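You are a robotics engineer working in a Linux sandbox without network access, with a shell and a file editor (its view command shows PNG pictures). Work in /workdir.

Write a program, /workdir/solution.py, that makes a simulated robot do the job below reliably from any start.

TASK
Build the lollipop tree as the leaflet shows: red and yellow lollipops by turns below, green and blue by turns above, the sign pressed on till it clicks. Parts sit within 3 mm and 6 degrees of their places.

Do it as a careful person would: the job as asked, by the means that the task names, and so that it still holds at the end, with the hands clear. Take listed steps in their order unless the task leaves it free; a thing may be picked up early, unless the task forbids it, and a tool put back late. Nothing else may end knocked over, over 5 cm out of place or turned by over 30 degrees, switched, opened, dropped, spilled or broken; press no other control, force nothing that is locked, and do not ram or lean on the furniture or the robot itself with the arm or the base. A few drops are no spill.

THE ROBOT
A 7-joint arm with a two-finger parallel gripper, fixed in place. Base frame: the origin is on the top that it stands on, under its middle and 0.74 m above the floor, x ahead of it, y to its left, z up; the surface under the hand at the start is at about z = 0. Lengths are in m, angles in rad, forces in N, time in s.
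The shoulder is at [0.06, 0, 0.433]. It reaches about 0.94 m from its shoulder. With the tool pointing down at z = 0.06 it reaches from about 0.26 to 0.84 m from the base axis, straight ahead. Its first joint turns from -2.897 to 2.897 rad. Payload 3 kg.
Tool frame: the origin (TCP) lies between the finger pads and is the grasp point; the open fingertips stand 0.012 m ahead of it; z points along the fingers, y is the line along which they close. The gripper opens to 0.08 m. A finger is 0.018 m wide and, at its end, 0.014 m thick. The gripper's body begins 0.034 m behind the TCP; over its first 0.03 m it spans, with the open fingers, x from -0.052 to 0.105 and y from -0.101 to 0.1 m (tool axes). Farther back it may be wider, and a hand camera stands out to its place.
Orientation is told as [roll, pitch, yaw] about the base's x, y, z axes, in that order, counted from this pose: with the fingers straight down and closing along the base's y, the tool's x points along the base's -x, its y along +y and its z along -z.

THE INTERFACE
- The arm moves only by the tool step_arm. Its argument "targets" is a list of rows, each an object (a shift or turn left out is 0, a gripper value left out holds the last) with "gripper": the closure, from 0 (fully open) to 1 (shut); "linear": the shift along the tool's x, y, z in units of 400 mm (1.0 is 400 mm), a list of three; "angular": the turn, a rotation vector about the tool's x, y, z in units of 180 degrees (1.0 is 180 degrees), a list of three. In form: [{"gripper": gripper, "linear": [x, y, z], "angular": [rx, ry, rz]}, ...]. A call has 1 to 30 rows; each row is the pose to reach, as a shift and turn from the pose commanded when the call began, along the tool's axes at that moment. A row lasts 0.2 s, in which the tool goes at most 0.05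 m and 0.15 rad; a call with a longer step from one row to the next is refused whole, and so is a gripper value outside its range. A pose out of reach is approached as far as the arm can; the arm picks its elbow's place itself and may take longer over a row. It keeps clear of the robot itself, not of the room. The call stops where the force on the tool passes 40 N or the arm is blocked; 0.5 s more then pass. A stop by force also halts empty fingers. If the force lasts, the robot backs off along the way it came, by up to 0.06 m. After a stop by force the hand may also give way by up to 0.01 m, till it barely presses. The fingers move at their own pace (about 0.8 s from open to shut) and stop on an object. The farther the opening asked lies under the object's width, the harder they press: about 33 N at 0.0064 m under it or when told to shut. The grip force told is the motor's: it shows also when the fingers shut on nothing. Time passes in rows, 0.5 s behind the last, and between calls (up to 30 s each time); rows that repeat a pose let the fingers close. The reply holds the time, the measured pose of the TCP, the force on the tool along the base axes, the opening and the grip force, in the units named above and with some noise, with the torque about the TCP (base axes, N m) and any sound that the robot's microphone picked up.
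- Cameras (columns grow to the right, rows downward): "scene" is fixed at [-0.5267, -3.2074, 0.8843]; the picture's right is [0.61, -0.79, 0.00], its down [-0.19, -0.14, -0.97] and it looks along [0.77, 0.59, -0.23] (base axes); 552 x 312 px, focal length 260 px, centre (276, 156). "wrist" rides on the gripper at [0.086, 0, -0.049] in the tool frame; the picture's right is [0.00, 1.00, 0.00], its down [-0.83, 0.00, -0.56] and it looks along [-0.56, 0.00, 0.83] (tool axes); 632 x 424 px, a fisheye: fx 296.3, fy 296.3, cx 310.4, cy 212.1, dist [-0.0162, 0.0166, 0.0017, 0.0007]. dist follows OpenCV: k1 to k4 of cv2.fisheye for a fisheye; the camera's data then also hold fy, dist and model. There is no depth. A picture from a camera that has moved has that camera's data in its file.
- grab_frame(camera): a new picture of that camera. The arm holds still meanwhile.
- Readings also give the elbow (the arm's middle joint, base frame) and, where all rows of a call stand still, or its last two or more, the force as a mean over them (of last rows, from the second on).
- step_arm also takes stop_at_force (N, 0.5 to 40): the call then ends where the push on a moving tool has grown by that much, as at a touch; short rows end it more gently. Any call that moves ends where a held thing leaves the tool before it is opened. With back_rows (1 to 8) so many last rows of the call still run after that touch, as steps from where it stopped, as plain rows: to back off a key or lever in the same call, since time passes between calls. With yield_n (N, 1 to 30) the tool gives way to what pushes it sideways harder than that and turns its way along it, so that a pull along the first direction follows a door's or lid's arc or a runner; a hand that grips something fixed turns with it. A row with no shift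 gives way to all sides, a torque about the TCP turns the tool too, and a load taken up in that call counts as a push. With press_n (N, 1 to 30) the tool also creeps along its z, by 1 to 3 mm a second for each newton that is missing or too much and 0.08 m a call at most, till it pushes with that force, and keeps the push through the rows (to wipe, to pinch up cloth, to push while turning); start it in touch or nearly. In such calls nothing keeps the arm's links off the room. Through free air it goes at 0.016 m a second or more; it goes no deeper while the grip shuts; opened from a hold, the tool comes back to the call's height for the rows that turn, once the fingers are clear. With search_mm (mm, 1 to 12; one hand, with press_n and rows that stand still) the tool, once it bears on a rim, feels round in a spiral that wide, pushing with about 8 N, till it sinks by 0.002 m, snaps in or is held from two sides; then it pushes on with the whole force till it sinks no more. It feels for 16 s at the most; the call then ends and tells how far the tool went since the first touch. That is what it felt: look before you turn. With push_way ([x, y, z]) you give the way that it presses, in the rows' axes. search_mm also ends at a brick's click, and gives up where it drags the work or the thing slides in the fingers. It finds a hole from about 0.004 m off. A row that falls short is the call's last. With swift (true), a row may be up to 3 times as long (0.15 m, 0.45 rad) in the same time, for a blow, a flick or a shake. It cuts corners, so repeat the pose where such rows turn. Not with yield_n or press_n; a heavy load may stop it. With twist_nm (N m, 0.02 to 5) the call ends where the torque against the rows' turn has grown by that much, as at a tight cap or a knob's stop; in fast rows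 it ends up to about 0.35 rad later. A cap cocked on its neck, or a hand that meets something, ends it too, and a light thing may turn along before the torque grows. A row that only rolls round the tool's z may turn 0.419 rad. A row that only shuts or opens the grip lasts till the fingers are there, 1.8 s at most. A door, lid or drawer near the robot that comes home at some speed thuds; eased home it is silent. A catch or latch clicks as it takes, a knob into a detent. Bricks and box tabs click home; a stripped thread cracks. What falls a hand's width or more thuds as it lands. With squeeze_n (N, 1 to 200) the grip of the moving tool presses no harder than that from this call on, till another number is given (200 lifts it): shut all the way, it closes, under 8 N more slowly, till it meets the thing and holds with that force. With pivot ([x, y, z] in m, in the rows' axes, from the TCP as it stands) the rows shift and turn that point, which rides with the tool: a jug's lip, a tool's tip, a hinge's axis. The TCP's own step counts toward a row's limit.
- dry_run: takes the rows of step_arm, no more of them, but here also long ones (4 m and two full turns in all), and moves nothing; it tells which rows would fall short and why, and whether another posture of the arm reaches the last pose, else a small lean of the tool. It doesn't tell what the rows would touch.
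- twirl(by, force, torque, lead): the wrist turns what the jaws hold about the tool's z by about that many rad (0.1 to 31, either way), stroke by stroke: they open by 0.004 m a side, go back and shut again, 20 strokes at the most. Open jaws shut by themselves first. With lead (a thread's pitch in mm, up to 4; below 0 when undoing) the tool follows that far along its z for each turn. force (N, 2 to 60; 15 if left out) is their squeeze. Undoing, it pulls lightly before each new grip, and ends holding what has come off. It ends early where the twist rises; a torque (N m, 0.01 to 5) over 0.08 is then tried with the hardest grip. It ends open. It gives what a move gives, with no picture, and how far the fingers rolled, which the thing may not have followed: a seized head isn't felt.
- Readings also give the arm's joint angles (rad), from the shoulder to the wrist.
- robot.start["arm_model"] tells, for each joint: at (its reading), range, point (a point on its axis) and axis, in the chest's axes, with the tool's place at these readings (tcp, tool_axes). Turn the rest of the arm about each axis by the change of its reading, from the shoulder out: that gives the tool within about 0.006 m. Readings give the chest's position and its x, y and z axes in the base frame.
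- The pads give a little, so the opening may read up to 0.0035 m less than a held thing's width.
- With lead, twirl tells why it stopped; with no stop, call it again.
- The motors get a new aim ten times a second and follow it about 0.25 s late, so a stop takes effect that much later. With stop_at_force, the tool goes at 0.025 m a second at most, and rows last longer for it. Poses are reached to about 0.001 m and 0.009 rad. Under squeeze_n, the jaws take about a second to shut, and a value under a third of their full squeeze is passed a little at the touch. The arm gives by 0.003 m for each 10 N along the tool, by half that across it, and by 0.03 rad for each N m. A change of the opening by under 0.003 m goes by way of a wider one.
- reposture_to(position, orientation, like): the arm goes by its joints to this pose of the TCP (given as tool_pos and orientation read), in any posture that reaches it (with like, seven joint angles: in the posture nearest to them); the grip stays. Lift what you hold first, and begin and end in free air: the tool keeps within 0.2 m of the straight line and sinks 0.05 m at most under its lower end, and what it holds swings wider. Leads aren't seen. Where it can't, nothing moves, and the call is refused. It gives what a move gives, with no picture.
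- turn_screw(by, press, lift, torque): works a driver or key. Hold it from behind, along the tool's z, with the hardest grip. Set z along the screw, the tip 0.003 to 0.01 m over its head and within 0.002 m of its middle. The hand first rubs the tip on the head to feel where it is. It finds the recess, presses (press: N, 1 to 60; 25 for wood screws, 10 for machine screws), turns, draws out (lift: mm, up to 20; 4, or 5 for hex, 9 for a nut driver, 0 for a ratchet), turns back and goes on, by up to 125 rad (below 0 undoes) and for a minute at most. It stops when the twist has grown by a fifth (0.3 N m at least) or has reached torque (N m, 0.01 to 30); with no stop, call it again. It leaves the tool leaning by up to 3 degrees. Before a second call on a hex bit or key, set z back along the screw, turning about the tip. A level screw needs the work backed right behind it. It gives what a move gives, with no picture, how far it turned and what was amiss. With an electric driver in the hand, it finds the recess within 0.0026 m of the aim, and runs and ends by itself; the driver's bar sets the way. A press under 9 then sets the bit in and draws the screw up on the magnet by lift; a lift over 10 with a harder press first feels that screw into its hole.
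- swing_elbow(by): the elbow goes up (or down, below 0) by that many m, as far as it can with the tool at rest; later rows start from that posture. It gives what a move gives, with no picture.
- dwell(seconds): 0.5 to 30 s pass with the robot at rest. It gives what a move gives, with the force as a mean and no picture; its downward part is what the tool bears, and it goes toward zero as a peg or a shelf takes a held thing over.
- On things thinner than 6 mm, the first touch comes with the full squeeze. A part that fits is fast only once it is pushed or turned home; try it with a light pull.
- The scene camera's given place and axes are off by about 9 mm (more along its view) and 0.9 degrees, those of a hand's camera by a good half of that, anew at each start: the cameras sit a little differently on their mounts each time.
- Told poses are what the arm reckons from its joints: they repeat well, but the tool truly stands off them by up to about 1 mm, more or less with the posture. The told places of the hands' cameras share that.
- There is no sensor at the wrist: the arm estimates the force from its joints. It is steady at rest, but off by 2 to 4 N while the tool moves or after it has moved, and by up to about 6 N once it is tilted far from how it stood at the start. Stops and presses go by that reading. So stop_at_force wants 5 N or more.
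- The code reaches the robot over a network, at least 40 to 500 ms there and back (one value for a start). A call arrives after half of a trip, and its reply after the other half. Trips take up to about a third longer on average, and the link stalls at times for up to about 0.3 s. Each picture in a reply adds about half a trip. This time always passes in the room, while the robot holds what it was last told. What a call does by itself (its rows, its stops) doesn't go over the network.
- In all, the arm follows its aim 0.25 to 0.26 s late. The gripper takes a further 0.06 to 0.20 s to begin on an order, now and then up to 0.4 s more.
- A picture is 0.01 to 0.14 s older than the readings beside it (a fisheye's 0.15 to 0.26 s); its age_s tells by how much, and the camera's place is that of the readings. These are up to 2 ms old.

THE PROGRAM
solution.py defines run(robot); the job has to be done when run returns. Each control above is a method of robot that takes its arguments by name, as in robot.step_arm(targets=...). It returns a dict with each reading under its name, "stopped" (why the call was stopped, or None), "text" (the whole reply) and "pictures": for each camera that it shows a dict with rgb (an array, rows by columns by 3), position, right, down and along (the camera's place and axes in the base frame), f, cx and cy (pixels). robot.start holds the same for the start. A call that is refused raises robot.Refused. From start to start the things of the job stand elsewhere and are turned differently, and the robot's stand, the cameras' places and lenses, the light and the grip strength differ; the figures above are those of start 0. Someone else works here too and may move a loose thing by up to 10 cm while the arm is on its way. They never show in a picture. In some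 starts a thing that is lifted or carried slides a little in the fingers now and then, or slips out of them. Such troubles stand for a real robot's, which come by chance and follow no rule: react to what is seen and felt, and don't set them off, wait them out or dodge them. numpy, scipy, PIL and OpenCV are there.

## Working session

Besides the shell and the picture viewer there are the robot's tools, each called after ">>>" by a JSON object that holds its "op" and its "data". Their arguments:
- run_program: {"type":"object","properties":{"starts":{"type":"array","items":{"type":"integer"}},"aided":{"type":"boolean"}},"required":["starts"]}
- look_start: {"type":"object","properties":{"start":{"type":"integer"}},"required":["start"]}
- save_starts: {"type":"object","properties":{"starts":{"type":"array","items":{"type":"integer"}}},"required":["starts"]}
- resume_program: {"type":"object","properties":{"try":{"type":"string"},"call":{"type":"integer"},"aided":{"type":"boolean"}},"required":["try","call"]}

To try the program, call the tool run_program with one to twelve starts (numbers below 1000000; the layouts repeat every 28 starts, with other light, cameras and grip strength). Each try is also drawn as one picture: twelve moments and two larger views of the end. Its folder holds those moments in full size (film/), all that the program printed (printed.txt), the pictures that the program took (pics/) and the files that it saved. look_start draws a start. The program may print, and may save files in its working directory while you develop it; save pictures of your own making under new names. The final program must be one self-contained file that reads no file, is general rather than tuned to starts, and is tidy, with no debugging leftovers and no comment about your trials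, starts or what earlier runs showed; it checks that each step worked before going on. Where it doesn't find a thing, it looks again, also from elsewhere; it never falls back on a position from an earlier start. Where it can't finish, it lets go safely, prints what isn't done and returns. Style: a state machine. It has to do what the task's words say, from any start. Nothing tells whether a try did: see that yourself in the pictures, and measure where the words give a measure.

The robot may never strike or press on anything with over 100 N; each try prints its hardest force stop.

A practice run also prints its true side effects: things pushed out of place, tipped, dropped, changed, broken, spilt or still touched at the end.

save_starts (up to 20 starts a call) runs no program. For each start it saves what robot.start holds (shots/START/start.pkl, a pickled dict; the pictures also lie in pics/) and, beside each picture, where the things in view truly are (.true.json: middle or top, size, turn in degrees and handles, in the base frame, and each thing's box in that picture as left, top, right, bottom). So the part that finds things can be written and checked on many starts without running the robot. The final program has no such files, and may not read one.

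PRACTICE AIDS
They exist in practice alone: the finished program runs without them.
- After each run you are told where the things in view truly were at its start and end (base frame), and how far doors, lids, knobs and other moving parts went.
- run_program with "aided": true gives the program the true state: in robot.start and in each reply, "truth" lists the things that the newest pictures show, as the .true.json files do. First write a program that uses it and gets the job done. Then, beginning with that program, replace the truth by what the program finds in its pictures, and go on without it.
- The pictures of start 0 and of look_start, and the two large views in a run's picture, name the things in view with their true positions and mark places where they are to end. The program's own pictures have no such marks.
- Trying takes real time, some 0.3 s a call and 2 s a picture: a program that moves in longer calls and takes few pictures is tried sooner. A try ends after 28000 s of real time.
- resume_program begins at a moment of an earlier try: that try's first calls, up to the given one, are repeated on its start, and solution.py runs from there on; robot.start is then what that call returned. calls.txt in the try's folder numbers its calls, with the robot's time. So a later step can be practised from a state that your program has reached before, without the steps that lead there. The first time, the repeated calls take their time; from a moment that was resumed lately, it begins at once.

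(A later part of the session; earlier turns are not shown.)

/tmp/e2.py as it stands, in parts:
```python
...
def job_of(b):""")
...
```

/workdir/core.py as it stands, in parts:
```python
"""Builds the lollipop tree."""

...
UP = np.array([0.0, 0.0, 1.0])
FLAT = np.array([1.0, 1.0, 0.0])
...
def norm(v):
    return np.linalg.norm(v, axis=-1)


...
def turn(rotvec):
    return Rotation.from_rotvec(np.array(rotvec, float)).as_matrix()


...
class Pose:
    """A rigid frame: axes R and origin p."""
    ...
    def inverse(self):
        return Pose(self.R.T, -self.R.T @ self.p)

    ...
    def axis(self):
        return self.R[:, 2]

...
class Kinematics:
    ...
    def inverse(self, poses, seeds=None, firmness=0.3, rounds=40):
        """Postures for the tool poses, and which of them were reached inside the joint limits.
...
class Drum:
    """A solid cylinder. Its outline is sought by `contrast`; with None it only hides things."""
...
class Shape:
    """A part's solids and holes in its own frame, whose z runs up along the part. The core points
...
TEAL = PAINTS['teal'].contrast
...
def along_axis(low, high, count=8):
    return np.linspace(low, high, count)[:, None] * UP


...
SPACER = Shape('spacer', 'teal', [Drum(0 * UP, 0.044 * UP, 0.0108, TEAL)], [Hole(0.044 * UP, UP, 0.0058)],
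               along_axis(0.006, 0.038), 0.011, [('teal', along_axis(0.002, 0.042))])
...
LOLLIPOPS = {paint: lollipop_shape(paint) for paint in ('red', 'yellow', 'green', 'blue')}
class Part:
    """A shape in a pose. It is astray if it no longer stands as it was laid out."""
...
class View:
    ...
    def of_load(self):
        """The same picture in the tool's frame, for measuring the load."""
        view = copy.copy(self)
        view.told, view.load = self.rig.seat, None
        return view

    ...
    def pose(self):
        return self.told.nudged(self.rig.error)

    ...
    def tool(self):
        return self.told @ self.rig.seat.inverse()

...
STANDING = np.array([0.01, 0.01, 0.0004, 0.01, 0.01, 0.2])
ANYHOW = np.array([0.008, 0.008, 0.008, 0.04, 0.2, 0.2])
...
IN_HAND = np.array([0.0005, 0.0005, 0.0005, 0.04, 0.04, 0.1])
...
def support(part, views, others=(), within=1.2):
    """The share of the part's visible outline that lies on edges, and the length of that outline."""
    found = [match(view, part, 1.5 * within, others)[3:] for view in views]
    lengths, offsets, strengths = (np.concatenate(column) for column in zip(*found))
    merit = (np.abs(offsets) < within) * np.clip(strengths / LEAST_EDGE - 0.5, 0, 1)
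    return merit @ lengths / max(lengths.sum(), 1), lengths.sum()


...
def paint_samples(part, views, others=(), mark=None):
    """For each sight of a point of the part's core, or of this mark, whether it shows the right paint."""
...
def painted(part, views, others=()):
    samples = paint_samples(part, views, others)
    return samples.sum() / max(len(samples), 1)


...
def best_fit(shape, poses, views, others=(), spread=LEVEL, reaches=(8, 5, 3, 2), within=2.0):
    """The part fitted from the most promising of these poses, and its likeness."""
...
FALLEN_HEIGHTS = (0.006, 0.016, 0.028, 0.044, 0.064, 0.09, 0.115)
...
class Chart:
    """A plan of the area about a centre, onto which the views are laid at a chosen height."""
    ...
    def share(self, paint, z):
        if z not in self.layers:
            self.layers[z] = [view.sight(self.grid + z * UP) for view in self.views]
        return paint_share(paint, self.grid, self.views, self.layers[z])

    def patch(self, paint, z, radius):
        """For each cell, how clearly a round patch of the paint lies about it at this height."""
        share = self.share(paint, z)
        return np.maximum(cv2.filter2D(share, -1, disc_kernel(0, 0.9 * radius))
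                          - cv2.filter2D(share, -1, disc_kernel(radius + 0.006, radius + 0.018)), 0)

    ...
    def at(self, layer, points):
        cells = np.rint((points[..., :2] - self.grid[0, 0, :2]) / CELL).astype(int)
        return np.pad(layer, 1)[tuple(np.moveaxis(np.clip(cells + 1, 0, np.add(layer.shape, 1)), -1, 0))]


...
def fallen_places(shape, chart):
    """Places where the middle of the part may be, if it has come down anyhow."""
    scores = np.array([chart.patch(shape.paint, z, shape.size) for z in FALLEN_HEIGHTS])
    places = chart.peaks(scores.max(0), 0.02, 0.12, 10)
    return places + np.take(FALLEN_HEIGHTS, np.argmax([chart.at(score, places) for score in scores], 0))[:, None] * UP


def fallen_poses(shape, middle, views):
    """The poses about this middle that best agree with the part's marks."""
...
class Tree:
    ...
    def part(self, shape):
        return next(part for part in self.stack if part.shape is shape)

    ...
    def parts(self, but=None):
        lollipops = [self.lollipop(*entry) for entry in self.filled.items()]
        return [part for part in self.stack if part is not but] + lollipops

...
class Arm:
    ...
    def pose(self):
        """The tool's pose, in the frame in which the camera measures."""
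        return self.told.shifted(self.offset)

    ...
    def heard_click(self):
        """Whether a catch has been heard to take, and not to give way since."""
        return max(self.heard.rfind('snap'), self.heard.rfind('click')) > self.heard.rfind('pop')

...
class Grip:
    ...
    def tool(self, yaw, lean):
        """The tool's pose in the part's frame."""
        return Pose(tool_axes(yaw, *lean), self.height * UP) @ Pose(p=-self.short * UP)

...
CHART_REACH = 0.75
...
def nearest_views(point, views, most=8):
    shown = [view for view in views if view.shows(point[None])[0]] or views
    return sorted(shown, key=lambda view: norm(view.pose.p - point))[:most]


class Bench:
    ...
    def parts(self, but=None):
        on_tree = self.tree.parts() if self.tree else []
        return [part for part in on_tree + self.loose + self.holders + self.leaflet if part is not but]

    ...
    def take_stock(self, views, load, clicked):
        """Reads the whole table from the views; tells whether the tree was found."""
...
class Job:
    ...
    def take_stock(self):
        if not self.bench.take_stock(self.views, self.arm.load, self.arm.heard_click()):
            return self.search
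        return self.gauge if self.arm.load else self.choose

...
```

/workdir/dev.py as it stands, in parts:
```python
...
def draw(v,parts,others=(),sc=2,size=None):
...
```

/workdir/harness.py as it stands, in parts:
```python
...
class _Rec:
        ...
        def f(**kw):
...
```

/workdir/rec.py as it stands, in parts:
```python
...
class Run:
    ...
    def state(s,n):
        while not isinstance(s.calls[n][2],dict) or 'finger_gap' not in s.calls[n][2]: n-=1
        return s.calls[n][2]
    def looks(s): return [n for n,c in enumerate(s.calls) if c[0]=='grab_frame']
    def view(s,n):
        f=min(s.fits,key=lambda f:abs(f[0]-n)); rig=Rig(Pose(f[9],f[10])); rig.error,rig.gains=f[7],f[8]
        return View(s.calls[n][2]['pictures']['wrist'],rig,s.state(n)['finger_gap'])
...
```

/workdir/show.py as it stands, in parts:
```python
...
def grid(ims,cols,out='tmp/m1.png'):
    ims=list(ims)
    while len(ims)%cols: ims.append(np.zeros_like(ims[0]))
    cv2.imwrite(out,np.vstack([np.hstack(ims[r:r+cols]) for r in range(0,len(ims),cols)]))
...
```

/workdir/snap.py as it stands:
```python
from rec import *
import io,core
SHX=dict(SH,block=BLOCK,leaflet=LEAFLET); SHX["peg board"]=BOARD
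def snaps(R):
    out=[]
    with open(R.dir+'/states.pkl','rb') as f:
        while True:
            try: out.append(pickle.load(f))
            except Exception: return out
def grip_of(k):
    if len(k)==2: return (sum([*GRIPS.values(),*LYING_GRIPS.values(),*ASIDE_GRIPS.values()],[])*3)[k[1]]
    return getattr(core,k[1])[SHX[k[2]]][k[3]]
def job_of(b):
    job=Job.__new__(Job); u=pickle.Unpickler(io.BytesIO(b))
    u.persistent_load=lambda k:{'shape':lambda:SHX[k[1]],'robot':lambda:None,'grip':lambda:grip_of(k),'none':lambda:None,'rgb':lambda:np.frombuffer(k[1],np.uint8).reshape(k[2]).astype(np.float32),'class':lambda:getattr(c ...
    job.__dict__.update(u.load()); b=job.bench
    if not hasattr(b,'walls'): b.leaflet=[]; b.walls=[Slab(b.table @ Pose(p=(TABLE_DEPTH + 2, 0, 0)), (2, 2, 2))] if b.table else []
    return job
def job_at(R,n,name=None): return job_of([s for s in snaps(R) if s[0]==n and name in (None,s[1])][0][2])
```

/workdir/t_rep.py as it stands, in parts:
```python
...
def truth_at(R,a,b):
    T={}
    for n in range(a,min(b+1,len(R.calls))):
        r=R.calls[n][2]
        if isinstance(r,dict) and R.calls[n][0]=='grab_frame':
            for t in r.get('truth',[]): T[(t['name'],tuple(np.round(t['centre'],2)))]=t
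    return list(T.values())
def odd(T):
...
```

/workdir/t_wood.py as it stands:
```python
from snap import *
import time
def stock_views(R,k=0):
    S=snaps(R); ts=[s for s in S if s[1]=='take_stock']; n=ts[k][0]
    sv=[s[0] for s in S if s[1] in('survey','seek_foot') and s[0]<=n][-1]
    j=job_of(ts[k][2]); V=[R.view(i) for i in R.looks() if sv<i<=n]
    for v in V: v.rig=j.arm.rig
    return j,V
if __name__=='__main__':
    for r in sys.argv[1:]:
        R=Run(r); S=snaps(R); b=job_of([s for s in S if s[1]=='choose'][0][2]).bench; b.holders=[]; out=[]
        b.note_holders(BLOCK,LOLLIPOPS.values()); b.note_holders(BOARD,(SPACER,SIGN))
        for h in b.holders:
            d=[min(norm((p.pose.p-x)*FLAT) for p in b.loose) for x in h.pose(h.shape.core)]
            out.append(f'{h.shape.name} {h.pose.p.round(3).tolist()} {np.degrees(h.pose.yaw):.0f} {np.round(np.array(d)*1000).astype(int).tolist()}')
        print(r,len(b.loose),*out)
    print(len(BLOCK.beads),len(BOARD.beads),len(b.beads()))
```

```bash
cd /workdir && cat > t_odd.py <<'E'
from t_wood import *
from t_rep import truth_at,odd
import core
MID={'lollipop':-0.034,'spacer':0.022,'sign':0.039,'tier':0.017}
def centre(p): return p.pose([0,0,next(v for k,v in MID.items() if k in p.shape.name)])
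def cases(r):
    R=Run(r); S=snaps(R); seen={}
    for k,s in enumerate([s for s in S if s[1]=='take_stock']):
        n=s[0]; sv=[x[0] for x in S if x[1] in('survey','seek_foot') and x[0]<=n][-1]
        T=[t for t in truth_at(R,sv,n) if odd([t])]; key=tuple(sorted(tuple(np.round(t['centre'],2)) for t in T))
        seen[key]=seen.get(key,0)+1
        if T and seen[key]<=2: yield R,k,n,T
def stock(R,k):
    j,V=stock_views(R,k); b=j.bench; b.mirages=[]; b.failed_routes=[]; log=[]
    for nm in('standing','fallen'):
        def w(shape,chart,f=getattr(b,nm),nm=nm):
            r=f(shape,chart); log.append((nm,shape,r)); return r
        setattr(b,nm,w)
    ok=b.take_stock(V,j.arm.load,j.arm.heard_click()); del b.standing,b.fallen
    return j,V,ok,log
if __name__=='__main__':
  for r in sys.argv[1:]:
    for R,k,n,T in cases(r):
        j,V,ok,log=stock(R,k); b=j.bench; out=[]; sc={id(p):s for _,_,r_ in log for s,p in r_}; A=[p for p in b.loose if p.astray]
        for t in T:
            d=[norm(centre(p)-t['centre']) for p in b.loose] or [1]; p=b.loose[int(np.argmin(d))] if b.loose else None
            if min(d)<0.03: out.append(f"{odd([t])[0]}:{min(d)*1000:.0f}mm t{np.degrees(np.arccos(p.pose.axis[2])):.0f} s{sc[id(p)]:.2f}"+('' if p.astray else ' STANDING')); A=[a for a in A if a is not p]
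            else: out.append(odd([t])[0]+':MISSED')
        low=[f'{p.shape.name[:3]}{np.round(p.pose.p*1000).astype(int).tolist()}s{sc[id(p)]:.2f}' for p in b.loose if not p.astray and sc[id(p)]<.5]
        print(r,k,n,f'v{len(V)}','' if ok else 'NOTREE','load'*bool(j.arm.load),*out,*[f'FALSE {p.shape.name[:3]}{np.round(p.pose.p*1000).astype(int).tolist()}s{sc[id(p)]:.2f}' for p in A],*(['weak']+low if low else []),flush=True)
E
printf '%s\n' 026s20 026s3 026s14 026s9 026s27 026s5 | OMP_NUM_THREADS=1 timeout 570 xargs -P2 -I{} sh -c 'python3 t_odd.py {} > tmp/odd_{}.txt 2>&1'; cat tmp/odd_*.txt | sed 's/lollipop/L/g' | cut -c1-260
```

```text
026s14 3 297 v12   L[457, -450, 28]t112:3mm t113 s0.81
026s14 4 406 v9   L[315, -48, 74]t18:3mm t16 s0.97 L[457, -450, 28]t112:1mm t111 s0.79 weak blu[286, -24, 89]s0.25
026s14 5 522 v9   L[457, -450, 28]t112:2mm t110 s0.69
026s14 7 615 v11   L[355, -33, 37]t75:3mm t75 s0.94 L[457, -450, 28]t112:2mm t110 s0.76
026s14 8 653 v9   L[355, -33, 37]t75:3mm t76 s0.96 L[457, -450, 28]t112:2mm t110 s0.76
026s20 2 235 v12   L[1397, -1171, -730]t81:MISSED
026s20 4 373 v12   L[457, -367, 10]t81:1mm t81 s0.97
026s20 9 714 v12   L[398, -29, 38]t76:0mm t75 s0.91
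026s20 10 757 v9   L[399, -39, 38]t77:1mm t76 s0.81 L[827, 416, -730]t81:MISSED
026s20 11 821 v12   L[827, 416, -730]t81:MISSED L[1397, -1171, -730]t81:MISSED L[843, -386, 10]t81:2mm t80 s0.93 L[400, -39, 38]t77:1mm t77 s0.89 weak red[386, -52, 89]s0.35
026s20 12 866 v11   L[400, -39, 38]t77:1mm t77 s0.84 L[827, 416, -730]t81:MISSED L[843, -386, 10]t81:3mm t81 s0.60 weak red[385, -52, 89]s0.27
026s20 13 908 v11   L[400, -39, 38]t77:1mm t76 s0.89 L[843, -386, 10]t81:MISSED L[827, 416, -730]t81:MISSED FALSE blu[809, -390, 21]s0.60
026s20 14 964 v12   L[714, -314, 10]t81:3mm t80 s0.82 L[843, -386, 10]t81:2mm t80 s0.93 L[400, -39, 38]t77:2mm t74 s0.87 L[827, 416, -730]t81:MISSED
026s20 15 1000 v9   L[400, -39, 38]t77:1mm t76 s0.87 L[827, 416, -730]t81:MISSED L[714, -314, 10]t81:2mm t80 s0.88 L[843, -386, 10]t81:2mm t81 s0.57
026s3 4 377 v12   L[455, -409, 10]t81:2mm t81 s1.00
026s3 5 503 v12   L[613, -455, 73]t19:16mm t19 s0.66
026s3 6 591 v12   L[613, -455, 73]t19:18mm t22 s0.65
026s3 7 677 v9  load L[419, -59, 160]t22:MISSED L[560, -73, 450]t21:MISSED L[462, -145, 450]t24:MISSED L[533, -243, 451]t25:MISSED L[632, -174, 451]t25:MISSED L[567, -151, 371]t28:MISSED L[555, -176, 370]t27:MISSED L[528, -167, 370]t28:MISSED L[539, -139, 370]
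026s3 8 776 v12   L[837, -311, 10]t81:2mm t81 s0.99
026s3 9 925 v12   L[390, -327, 10]t81:MISSED
026s3 10 966 v9   L[390, -327, 10]t81:6mm t96 s0.66
026s3 11 1059 v12   L[390, -327, 10]t81:MISSED L[450, -12, 10]t81:3mm t79 s0.85
026s3 12 1119 v12   L[390, -327, 10]t81:2mm t81 s0.93 L[394, -155, 10]t81:2mm t80 s0.84 L[450, -12, 10]t81:2mm t79 s0.90
026s3 13 1166 v12   L[390, -327, 10]t81:1mm t81 s0.98 L[394, -155, 10]t81:3mm t82 s0.86 L[450, -12, 10]t81:2mm t81 s0.98
026s3 14 1222 v12   L[745, -261, 10]t81:1mm t80 s0.99 L[394, -155, 10]t81:3mm t82 s0.91 L[450, -12, 10]t81:2mm t81 s0.99
026s3 15 1277 v12   L[506, -374, 10]t81:2mm t80 s0.98 L[394, -155, 10]t81:3mm t81 s0.90 L[450, -12, 10]t81:2mm t81 s0.99
026s3 16 1330 v12   L[428, -280, 10]t81:2mm t81 s0.93 L[394, -155, 10]t81:2mm t80 s0.88 L[450, -12, 10]t81:2mm t79 s0.90
026s3 17 1386 v12   L[745, -258, 10]t81:1mm t80 s0.97 L[394, -155, 10]t81:3mm t83 s0.89 L[450, -12, 10]t81:2mm t85 s0.99
```

```bash
cd /workdir; pgrep -af t_odd; ls -la tmp/odd_*; cat tmp/odd_026s9.txt tmp/odd_026s27.txt tmp/odd_026s5.txt 2>/dev/null | sed 's/lollipop/L/g' | cut -c1-260
```

```text
-rw-r--r-- 1 agent agent  455 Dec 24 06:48 tmp/odd_026s14.txt
-rw-r--r-- 1 agent agent 1149 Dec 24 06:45 tmp/odd_026s20.txt
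-rw-r--r-- 1 agent agent 1629 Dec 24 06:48 tmp/odd_026s3.txt
```

```bash
cd /workdir && cat > t_one.py <<'E'
from t_odd import *
r,k=sys.argv[1],int(sys.argv[2]); R=Run(r); S=snaps(R); ts=[s for s in S if s[1]=='take_stock']; n=ts[k][0]
sv=[x[0] for x in S if x[1] in('survey','seek_foot') and x[0]<=n][-1]
t=time.time(); j,V,ok,log=stock(R,k); b=j.bench
print(n,len(V),f'{time.time()-t:.0f}s',odd(truth_at(R,sv,n)))
for nm,sh,res in log:
    if nm=='fallen': print(nm,sh.name,[(round(s,2),np.round(p.pose.p*1000).astype(int).tolist(),np.round(centre(p)*1000).astype(int).tolist(),p in b.loose) for s,p in res])
import io
j.views=[]; j.load_view=None; j.rounds=[]; j.part=j.route=j.pick=j.grip=None
class P(pickle.Pickler):
    def persistent_id(s,o):
        if isinstance(o,Shape): return ('shape',o.name)
        if o is j: return ('job',)
with open(f'tmp/job_{r}_{k}.pk','wb') as f: P(f).dump(j.__dict__)
A=[p for p in b.loose if p.astray]
ims=[]
for p in A:
    for v in nearest_views(p.pose.p,V,3): ims.append(draw(v,[p],b.parts(but=p),sc=3,size=300))
if ims: show.grid(ims,6)
E
(OMP_NUM_THREADS=1 python3 t_one.py 026s3 9 &  OMP_NUM_THREADS=1 sh -c 'sleep 8; python3 t_one.py 026s9 -1'; wait)
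```

```text
925 12 38s ['lollipop[390, -327, 10]t81']
fallen yellow lollipop [(np.float64(0.77), [253, -51, 90], [254, -51, 56], False), (np.float64(0.87), [460, -180, 124], [469, -176, 92], False), (np.float64(0.98), [523, -71, 125], [529, -84, 93], False)]
834 12 41s ['lollipop[438, 181, 24]t103', 'lollipop[391, 284, 10]t81', 'lollipop[534, 334, 10]t81', 'lollipop[240, 324, 10]t81']
fallen red lollipop [(np.float64(0.97), [359, 294, 15], [391, 284, 10], True), (np.float64(0.83), [274, 322, 19], [241, 324, 12], True), (np.float64(0.95), [408, 194, 16], [437, 177, 19], True), (np.float64(0.95), [408, 76, 125], [418, 84, 94], False)]
fallen yellow lollipop [(np.float64(0.7), [479, 221, 126], [479, 204, 96], False), (np.float64(0.95), [466, 45, 125], [468, 55, 93], False), (np.float64(0.98), [385, 140, 124], [399, 139, 93], False)]
```

View /workdir/tmp/m1.png

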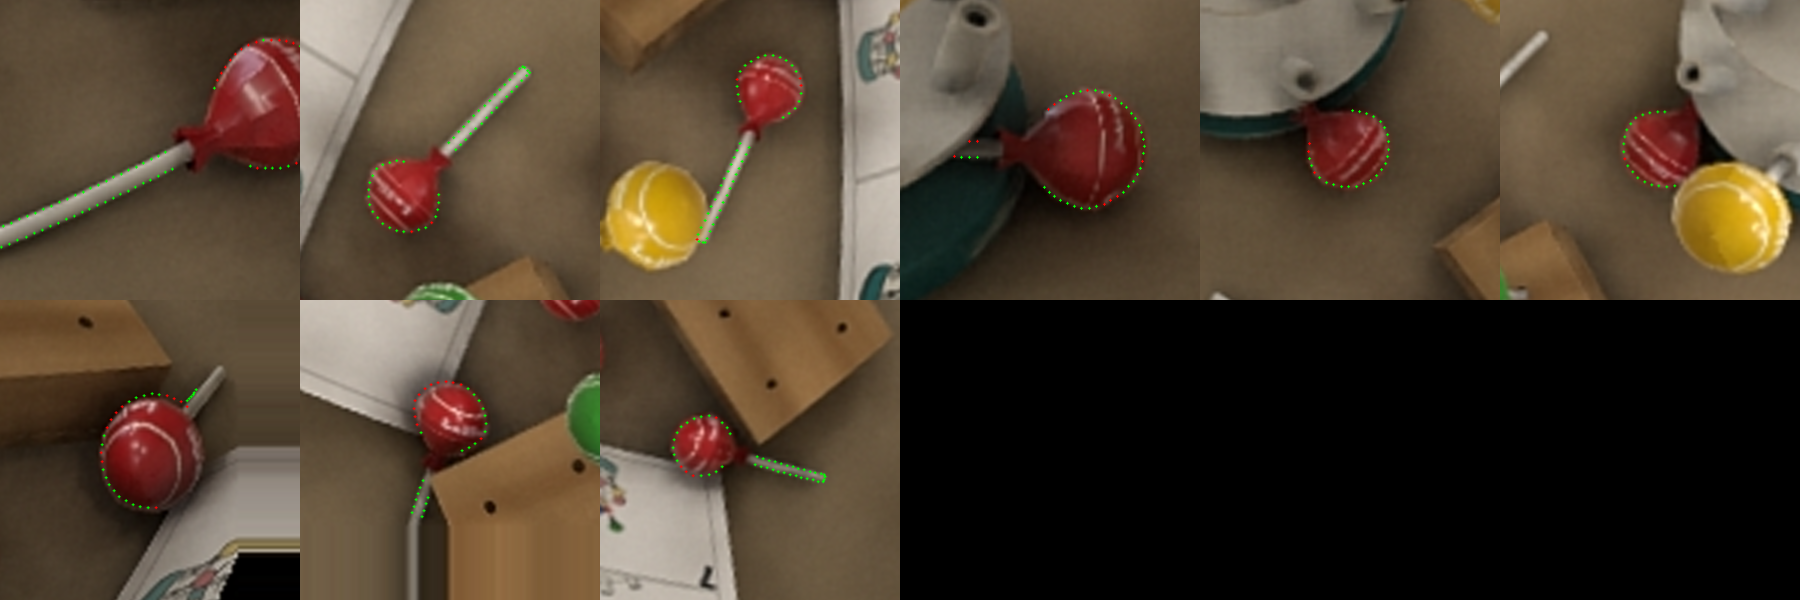

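```bash
cd /workdir && cat > t_y.py <<'E'
from t_odd import *
ims=[]
for r,k,c in (('026s3',9,(.39,-.327,.01)),('026s9',-1,(.534,.334,.01))):
    R=Run(r); j,V=stock_views(R,k); b=j.bench; ch=Chart(V,np.array(c),0.2,b.table); sh=LOLLIPOPS['yellow']
    b.leaflet=job_of(open(f'tmp/job_{r}_{k}.pk','rb').read()).bench.leaflet; O=b.tree.parts()+b.leaflet
    pl=fallen_places(sh,ch); print(r,np.round(pl*1000).astype(int).tolist())
    for p in pl:
        if norm((p-c)*FLAT)<.06:
            NV=nearest_views(p,V); P=fallen_poses(sh,p,NV); part,s=best_fit(sh,P,NV,O,ANYHOW,within=1.5)
            print(p,len(P),s,np.round(part.pose.p*1000),np.round(centre(part)*1000),support(part,NV,O,1.5),[paint_samples(part,NV,O,m).mean() for m in sh.marks],painted(part,NV,O))
            for v in NV[:6]: ims.append(draw(v,[part],O,sc=3,size=300))
show.grid(ims,6)
E
python3 t_y.py
```

```text
026s3 [[406, -295, 16], [458, -179, 115], [466, -271, 115], [446, -235, 115]]
[ 0.41 -0.3   0.02] 3 0.9919173321382824 [ 404. -295.   17.] [ 390. -326.   11.] (np.float64(0.9919173321382824), np.float64(431.36855467844924)) [np.float32(0.9935547), np.float32(0.6968297)] 0.8123245
026s9 [[566, 334, 16], [478, 222, 115], [382, 134, 115], [470, 294, 28], [522, 266, 28]]
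[0.57 0.33 0.02] 3 0.8684170436854773 [569. 333.  12.] [536. 337.   6.] (np.float64(0.8684170436854773), np.float64(333.90958826439237)) [np.float32(0.65226865), np.float32(0.47303602)] 0.8129605
```

View /workdir/tmp/m1.png

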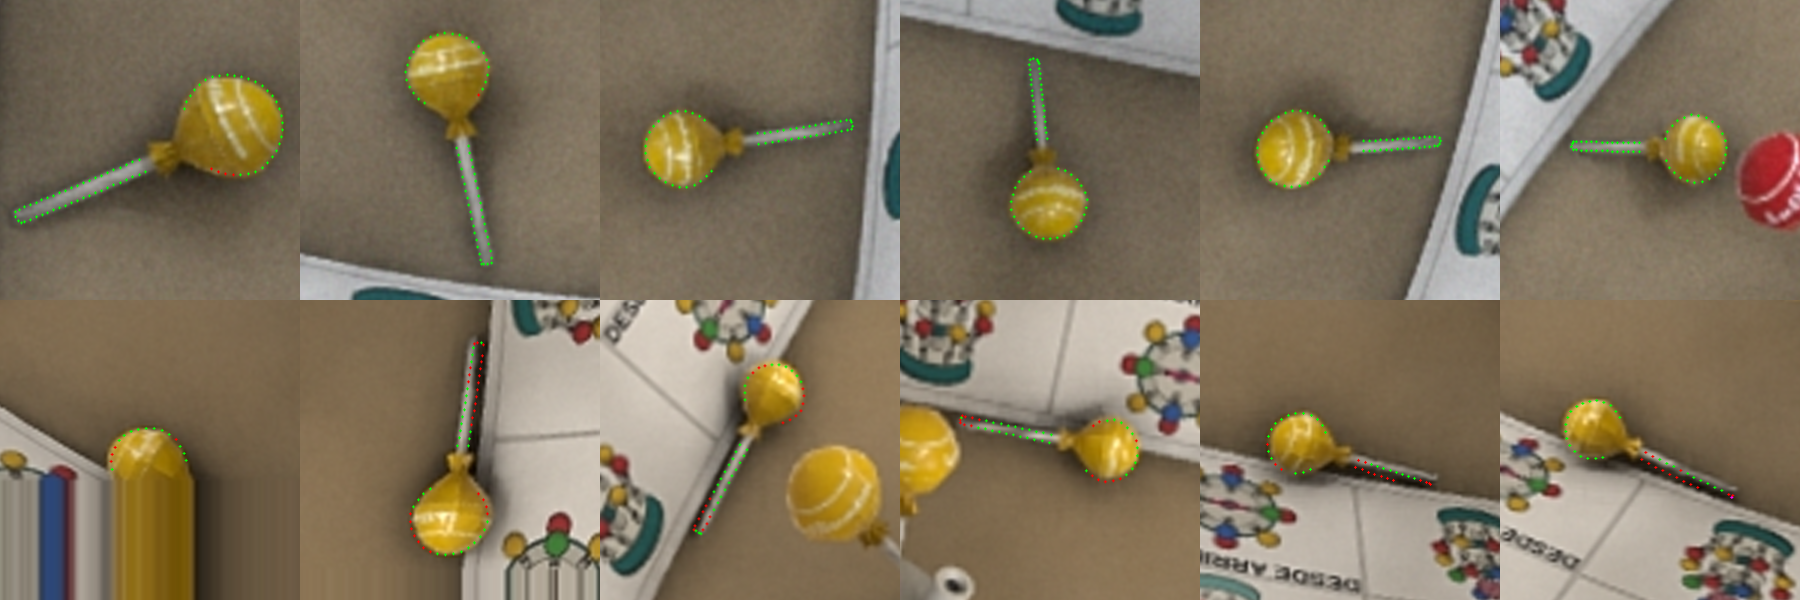

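```bash
cd /workdir && cat > t_y.py <<'E'
from t_odd import *
ims=[]
for r,k,c in (('026s3',9,(.406,-.295,.01)),('026s9',-1,(.566,.334,.01))):
    R=Run(r); j,V=stock_views(R,k); b=j.bench; ch=Chart(V,b.table([0.3,0,0]),CHART_REACH,b.table); sh=LOLLIPOPS['yellow']
    t=time.time(); pl=fallen_places(sh,ch); sc=np.array([ch.patch(sh.paint, z, sh.size) for z in FALLEN_HEIGHTS]).max(0)
    print(r,np.round(pl*1000).astype(int).tolist(),np.round(ch.at(sc,pl),2),ch.at(sc,np.array(c)),ch.at(ch.on_table,np.array(c)),time.time()-t)
    im=np.dstack([sc*255*1.5,ch.share('table',0.0)*120,ch.on_table*90]).clip(0,255).astype(np.uint8); ims.append(cv2.resize(im,None,fx=2,fy=2))
show.grid(ims,2)
E
python3 t_y.py
```

```text
026s3 [[248, -48, 90], [408, -296, 16], [460, -180, 115], [524, -68, 115], [468, -272, 115], [480, -36, 44], [448, -232, 115], [520, 8, 16]] [0.85 0.85 0.82 0.8  0.14 0.14 0.12 0.12] 0.8468958 True 5.743482828140259
026s9 [[564, 332, 16], [480, 220, 115], [464, 40, 115], [380, 140, 115], [420, 0, 28], [504, 28, 28], [476, -28, 28], [1020, 80, 115], [468, 296, 28], [524, 264, 28]] [0.83 0.78 0.77 0.67 0.16 0.14 0.13 0.13 0.13 0.12] 0.8040552 True 5.6129372119903564
```

View /workdir/tmp/m1.png

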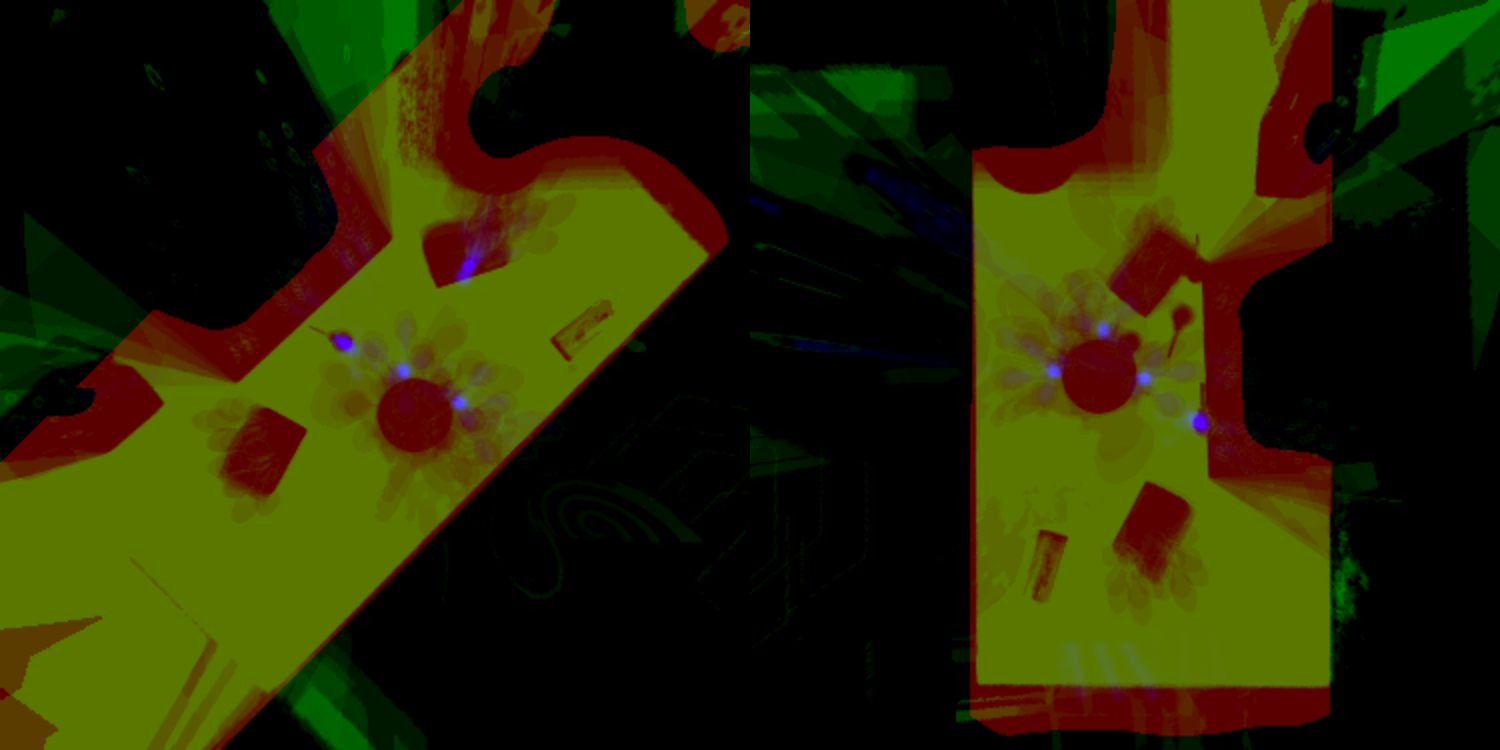

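```bash
cd /workdir && python3 - <<'E'
from snap import *
R=Run('026s27')
for n in R.looks():
    if 80<n<420:
        T=[t for t in R.calls[n][2].get('truth',[]) if 'spacer' in t['name']]
        if T and R.state(n)['finger_gap']<.03:
            v=R.view(n); t=T[0]; print(n,'gap',R.state(n)['finger_gap'],'in tool',np.round(v.tool.inverse()(t['centre'])*1000,1),'tilt',t['tilt'],'toolz',np.round(v.tool.axis,2))
E
grep -n -E "^\[|route|SETBACK|gauged|push|has_moved|held" runs/026_start27/log.txt | awk -F: '$1>25' | sed -n 12,70p | cut -c1-200
```

```text
340 gap 0.0197 in tool [ 5.1 -0.2 14.7] tilt 89 toolz [-0.33  0.59 -0.74]
344 gap 0.0197 in tool [ 3.7 -0.4 15.7] tilt 173 toolz [-0.79  0.13 -0.6 ]
346 gap 0.0197 in tool [ 3.4  0.2 15.4] tilt 173 toolz [-0.79  0.14 -0.6 ]
350 gap 0.0197 in tool [ 3.9 -0.7 15.9] tilt 173 toolz [-0.79  0.13 -0.6 ]
354 gap 0.0197 in tool [ 4.7 -0.6 15.4] tilt 117 toolz [-0.05  0.29 -0.96]
357 gap 0.0197 in tool [ 5.1  0.4 15.1] tilt 116 toolz [-0.29 -0.04 -0.96]
360 gap 0.0197 in tool [ 3.7  0.3 15.3] tilt 116 toolz [ 0.04 -0.29 -0.96]
363 gap 0.0197 in tool [ 4.2 -0.2 15.3] tilt 116 toolz [ 0.29  0.03 -0.96]
366 gap 0.0197 in tool [ 4.   0.1 15. ] tilt 133 toolz [ 0. -0. -1.]
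369 gap 0.0197 in tool [ 3.5 -0.1 15.4] tilt 133 toolz [ 0.   -0.01 -1.  ]
372 gap 0.0197 in tool [ 4.6  0.2 15.4] tilt 133 toolz [-0.  0. -1.]
375 gap 0.0197 in tool [ 4.1 -0.7 15.6] tilt 134 toolz [ 0.  0. -1.]
376 gap 0.0197 in tool [ 4.  -0.6 15.5] tilt 134 toolz [ 0.  0. -1.]
380 gap 0.0197 in tool [ 3.9  0.4 15.7] tilt 172 toolz [-0.63  0.52 -0.58]
382 gap 0.0197 in tool [ 3.3 -0.1 15.6] tilt 172 toolz [-0.63  0.52 -0.58]
386 gap 0.0197 in tool [ 3.9  0.2 15.5] tilt 172 toolz [-0.63  0.52 -0.58]
389 gap 0.0197 in tool [ 3.3  0.7 16. ] tilt 171 toolz [-0.28  0.78 -0.56]
391 gap 0.0197 in tool [ 3.2  0.4 15.8] tilt 171 toolz [-0.28  0.77 -0.57]
393 gap 0.0197 in tool [ 3.6  0.6 16.1] tilt 171 toolz [-0.29  0.77 -0.56]
397 gap 0.0197 in tool [ 4.1  0.5 15.6] tilt 171 toolz [-0.28  0.77 -0.57]
400 gap 0.0197 in tool [ 4.1  0.7 15.1] tilt 172 toolz [ 0.15  0.8  -0.58]
402 gap 0.0197 in tool [ 3.8  0.3 15. ] tilt 172 toolz [ 0.15  0.8  -0.58]
404 gap 0.0197 in tool [ 4.   0.4 15.4] tilt 172 toolz [ 0.15  0.8  -0.58]
408 gap 0.0197 in tool [ 3.3  0.6 15.7] tilt 172 toolz [ 0.15  0.8  -0.58]
412 gap 0.0197 in tool [ 4.5 -0.9 15.5] tilt 117 toolz [-0.05  0.29 -0.96]
415 gap 0.0197 in tool [ 4.4 -0.3 15.7] tilt 116 toolz [-0.3  -0.05 -0.95]
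418 gap 0.0197 in tool [ 4.6  0.4 15.2] tilt 116 toolz [ 0.04 -0.29 -0.95]
38:   fit@55 held large tier x1 score 0.90 shift [-0.0, 0.0, -0.0] turn [0.0, -0.0, -0.0]
39:   has_moved False
40:[56] t=94 thread large tier
41:   push -0.2
43:[59] t=103 release large tier
44:[61] t=106 check large tier
46:[62] t=106 choose large tier
47:   route spacer [871.3, 27.9, 12.0]  ( 0.0 (0.25 0.0)) 0.01 [ 0.04  1.09 -0.    1.12 -0.01  0.68  0.04] 0.2s
48:[62] t=106 approach spacer
53:[72] t=121 grasp spacer
54:[75] t=126 gauge spacer
55:   fit@76 held spacer x1 score 0.91 shift [0.7, 0.7, 0.4] turn [0.5, 3.5, -0.0]
56:   has_moved False
57:   fit@76 held spacer x1 score 0.91 shift [-0.1, 0.6, 0.9] turn [0.0, 0.0, -0.0]
58:   fit@76 held spacer x1 score 0.91 shift [0.6, 0.1, -0.3] turn [0.5, 3.0, -0.0]
59:   gauged [0.8, 0.8, 0.4]
60:[76] t=126 carry spacer
64:   SETBACK The way to the tree was cut short. | the held thing left the tool
65:[79] t=132 recover spacer
66:[79] t=132 survey spacer
67:[81] t=134 search spacer
79:[115] t=177 take_stock spacer
93:[115] t=177 choose spacer
94:   route spacer [659.8, -11.2, 10.9] aside ( 4.89 (1.55 0.0)) 1.33 [-0.13  0.62  0.08  2.05  0.15  0.37  0.87] 1.0s
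95:[115] t=177 approach spacer
100:[124] t=221 grasp spacer
101:[127] t=226 lay_down spacer
103:[135] t=248 survey spacer
104:[137] t=249 search spacer
116:[171] t=294 take_stock spacer
128:[171] t=294 choose spacer
129:   route spacer [374.8, -39.7, 10.1] aside ( 4.71 (1.55 0.0)) 1.23 [-0.17  0.19  0.07  2.85  0.13  0.14 -0.21] 2.5s
130:[171] t=294 approach spacer
135:[180] t=340 grasp spacer
136:[183] t=345 lay_down spacer
139:[191] t=364 survey spacer
140:[193] t=366 search spacer
149:[219] t=401 take_stock spacer
163:[219] t=401 choose spacer
164:   route spacer [352.7, -10.2, 9.5] aside ( 4.71 (1.55 0.0)) 1.53 [-0.51  0.36  0.74  2.72  2.04 -0.26  1.62] 3.0s
165:[219] t=401 approach spacer
170:[229] t=450 grasp spacer
171:[232] t=455 lay_down spacer
175:[244] t=478 survey spacer
176:[246] t=480 search spacer
188:[280] t=524 take_stock spacer
202:[280] t=524 choose spacer
203:   route spacer [663.1, 9.7, 10.3] aside ( 1.57 (-1.55 0.0)) 0.84 [ 0.07  0.62 -0.01  2.01 -0.04  0.56  1.13] 1.6s
204:[280] t=524 approach spacer
210:   SETBACK The spacer is not where it was. | 
211:[289] t=568 recover spacer
212:[290] t=572 survey spacer
213:[292] t=574 search spacer
225:[327] t=621 take_stock spacer
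238:[327] t=621 choose spacer
239:   route spacer [641.2, 47.7, 10.3]  ( 4.71 (0.9 0.0)) 1.08 [-0.22  0.8   0.12  1.66  0.49  1.15  0.62] 1.0s
240:[327] t=621 approach spacer
245:[336] t=666 grasp spacer
246:[339] t=671 gauge spacer
```

```bash
cd /workdir && cat > t_sp.py <<'E'
from snap import *
R=Run('026s27'); j=job_at(R,339,'gauge'); L=j.arm.load
def show_(p): 
    return f"mid {np.round(p.pose([0,0,.022])*1000,1)} end {np.round(p.pose([0,0,0])*1000,1)} ang {np.degrees(np.arccos(abs(p.pose.axis[2]))):.1f}"
print('prior',show_(L))
ims=[]
for r,ln in ((.0108,.044),(.011,.044),(.0112,.044)):
    sh=Shape('spacer','teal',[Drum(0*UP,ln*UP,r,TEAL)],[],along_axis(.006,.038),.011)
    for n in (340,354,366,369,372,344):
        v=R.view(n).of_load(); p,s=best_fit(sh,[L.pose],[v],spread=IN_HAND); print(r,n,f'{s:.2f}',show_(p))
        if r==.011: ims.append(draw(v,[p],sc=3,size=560))
show.grid(ims,3)
v=R.view(344); print('cam in tool',v.of_load().pose.p)
E
python3 t_sp.py
```

```text
prior mid [ 5.3 -0.3 13.4] end [22.8 -0.3 26.6] ang 53.0
0.0108 340 1.00 mid [ 4.9  0.1 13.7] end [22.5  0.1 26.8] ang 53.4
0.0108 354 0.99 mid [ 4.5  0.2 14.7] end [22.7  0.1 27.1] ang 55.5
0.0108 366 0.94 mid [ 4.6  0.4 14.5] end [22.8  0.2 26.9] ang 55.8
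0.0108 369 0.99 mid [ 4.4  0.2 14.6] end [22.6  0.3 26.9] ang 55.9
0.0108 372 0.99 mid [ 4.4  0.1 14.6] end [22.6  0.2 27. ] ang 55.7
0.0108 344 1.00 mid [ 4.6  0.2 14.6] end [22.8  0.2 27.1] ang 55.5
0.011 340 1.00 mid [ 4.7 -0.1 13.9] end [22.4 -0.3 26.9] ang 53.6
0.011 354 0.82 mid [ 4.4 -0.1 14.8] end [22.6 -0.2 27.1] ang 55.8
0.011 366 0.83 mid [ 4.5  0.2 14.7] end [22.7 -0.1 26.9] ang 56.0
0.011 369 0.85 mid [ 4.2 -0.1 14.7] end [22.5 -0.1 26.9] ang 56.4
0.011 372 0.92 mid [ 4.2 -0.1 14.8] end [22.5 -0.  27.1] ang 56.0
0.011 344 0.76 mid [ 4.5 -0.  14.7] end [22.7 -0.2 27. ] ang 55.8
0.0112 340 0.75 mid [ 4.5 -0.3 14.1] end [22.3 -0.5 27. ] ang 54.0
0.0112 354 0.75 mid [ 4.2 -0.2 15. ] end [22.4 -0.4 27.2] ang 56.1
0.0112 366 0.75 mid [ 4.2  0.  14.8] end [22.6 -0.3 27. ] ang 56.4
0.0112 369 0.75 mid [ 4.  -0.2 14.9] end [22.4 -0.4 26.9] ang 56.9
0.0112 372 0.75 mid [ 4.  -0.3 14.9] end [22.3 -0.4 27.1] ang 56.3
0.0112 344 0.75 mid [ 4.3 -0.2 14.9] end [22.6 -0.4 27.1] ang 56.3
cam in tool [ 0.08  0.   -0.05]
```

View /workdir/tmp/m1.png

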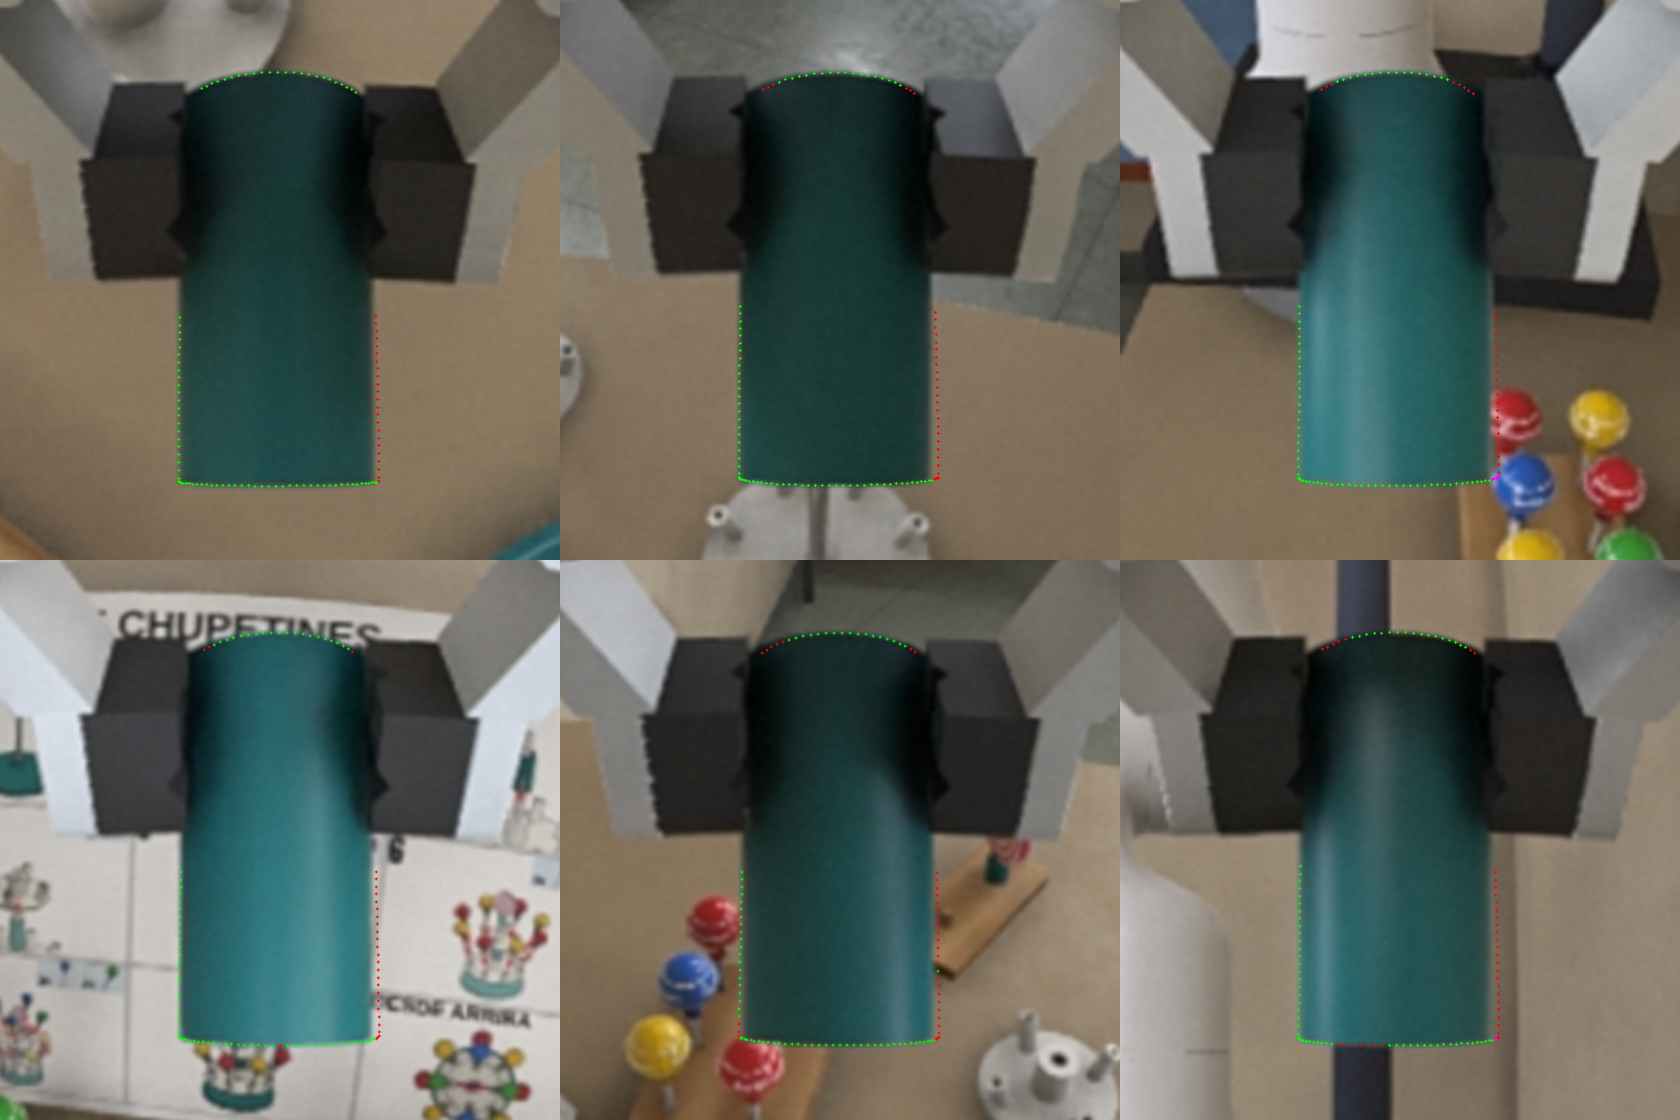

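```bash
cd /workdir && cat > t_sp.py <<'E'
from snap import *
R=Run('026s27'); j=job_at(R,339,'gauge'); L=j.arm.load
def show_(p): 
    return f"mid {np.round(p.pose([0,0,.022])*1000,1)} end {np.round(p.pose([0,0,0])*1000,1)} ang {np.degrees(np.arccos(abs(p.pose.axis[2]))):.1f}"
c=Pose(p=L.pose([0,0,.022]))
for ang in (48,50):
  P=Pose(p=(.0044,0,.0150))@Pose(turn([0,np.radians(ang-53),0]))@c.inverse()@L.pose
  print('start',show_(Part(SPACER,P)))
  for r,ln in ((.0108,.044),(.011,.044)):
    sh=Shape('spacer','teal',[Drum(0*UP,ln*UP,r,TEAL)],[],along_axis(.006,.038),.011)
    for n in (340,354,369,344):
        v=R.view(n).of_load(); p,s=best_fit(sh,[P],[v],spread=IN_HAND); print(r,n,f'{s:.2f}',show_(p))
E
python3 t_sp.py
```

```text
start mid [ 4.4  0.  15. ] end [20.8 -0.  29.7] ang 48.0
0.0108 340 1.00 mid [ 4.6  0.2 13.9] end [20.9 -0.1 28.6] ang 48.0
0.0108 354 1.00 mid [ 4.3  0.2 14.8] end [20.3  0.2 29.8] ang 46.8
0.0108 369 1.00 mid [ 4.3  0.2 14.7] end [20.4  0.2 29.7] ang 46.9
0.0108 344 1.00 mid [ 4.3  0.3 14.8] end [20.2  0.3 30. ] ang 46.4
0.011 340 1.00 mid [ 4.1  0.2 14.3] end [20.1 -0.1 29.3] ang 46.9
0.011 354 1.00 mid [ 3.9  0.3 15.1] end [19.7  0.2 30.4] ang 45.8
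0.011 369 1.00 mid [ 3.9  0.2 15. ] end [19.6  0.2 30.4] ang 45.8
0.011 344 1.00 mid [ 3.9  0.3 15.1] end [19.7  0.2 30.4] ang 45.6
start mid [ 4.4  0.  15. ] end [21.3 -0.  29.1] ang 50.0
0.0108 340 1.00 mid [ 4.7  0.2 13.9] end [21.1 -0.  28.5] ang 48.4
0.0108 354 1.00 mid [ 4.4  0.2 14.7] end [20.6  0.2 29.7] ang 47.2
0.0108 369 1.00 mid [ 4.4  0.2 14.6] end [20.7  0.2 29.5] ang 47.5
0.0108 344 1.00 mid [ 4.4  0.3 14.8] end [20.4  0.3 29.8] ang 46.9
0.011 340 1.00 mid [ 4.2  0.2 14.2] end [20.4 -0.1 29.1] ang 47.4
0.011 354 1.00 mid [ 4.   0.3 15. ] end [20.   0.2 30.2] ang 46.4
0.011 369 1.00 mid [ 4.   0.2 15. ] end [19.9  0.1 30.1] ang 46.4
0.011 344 1.00 mid [ 4.1  0.3 15. ] end [20.   0.3 30.2] ang 46.4
```

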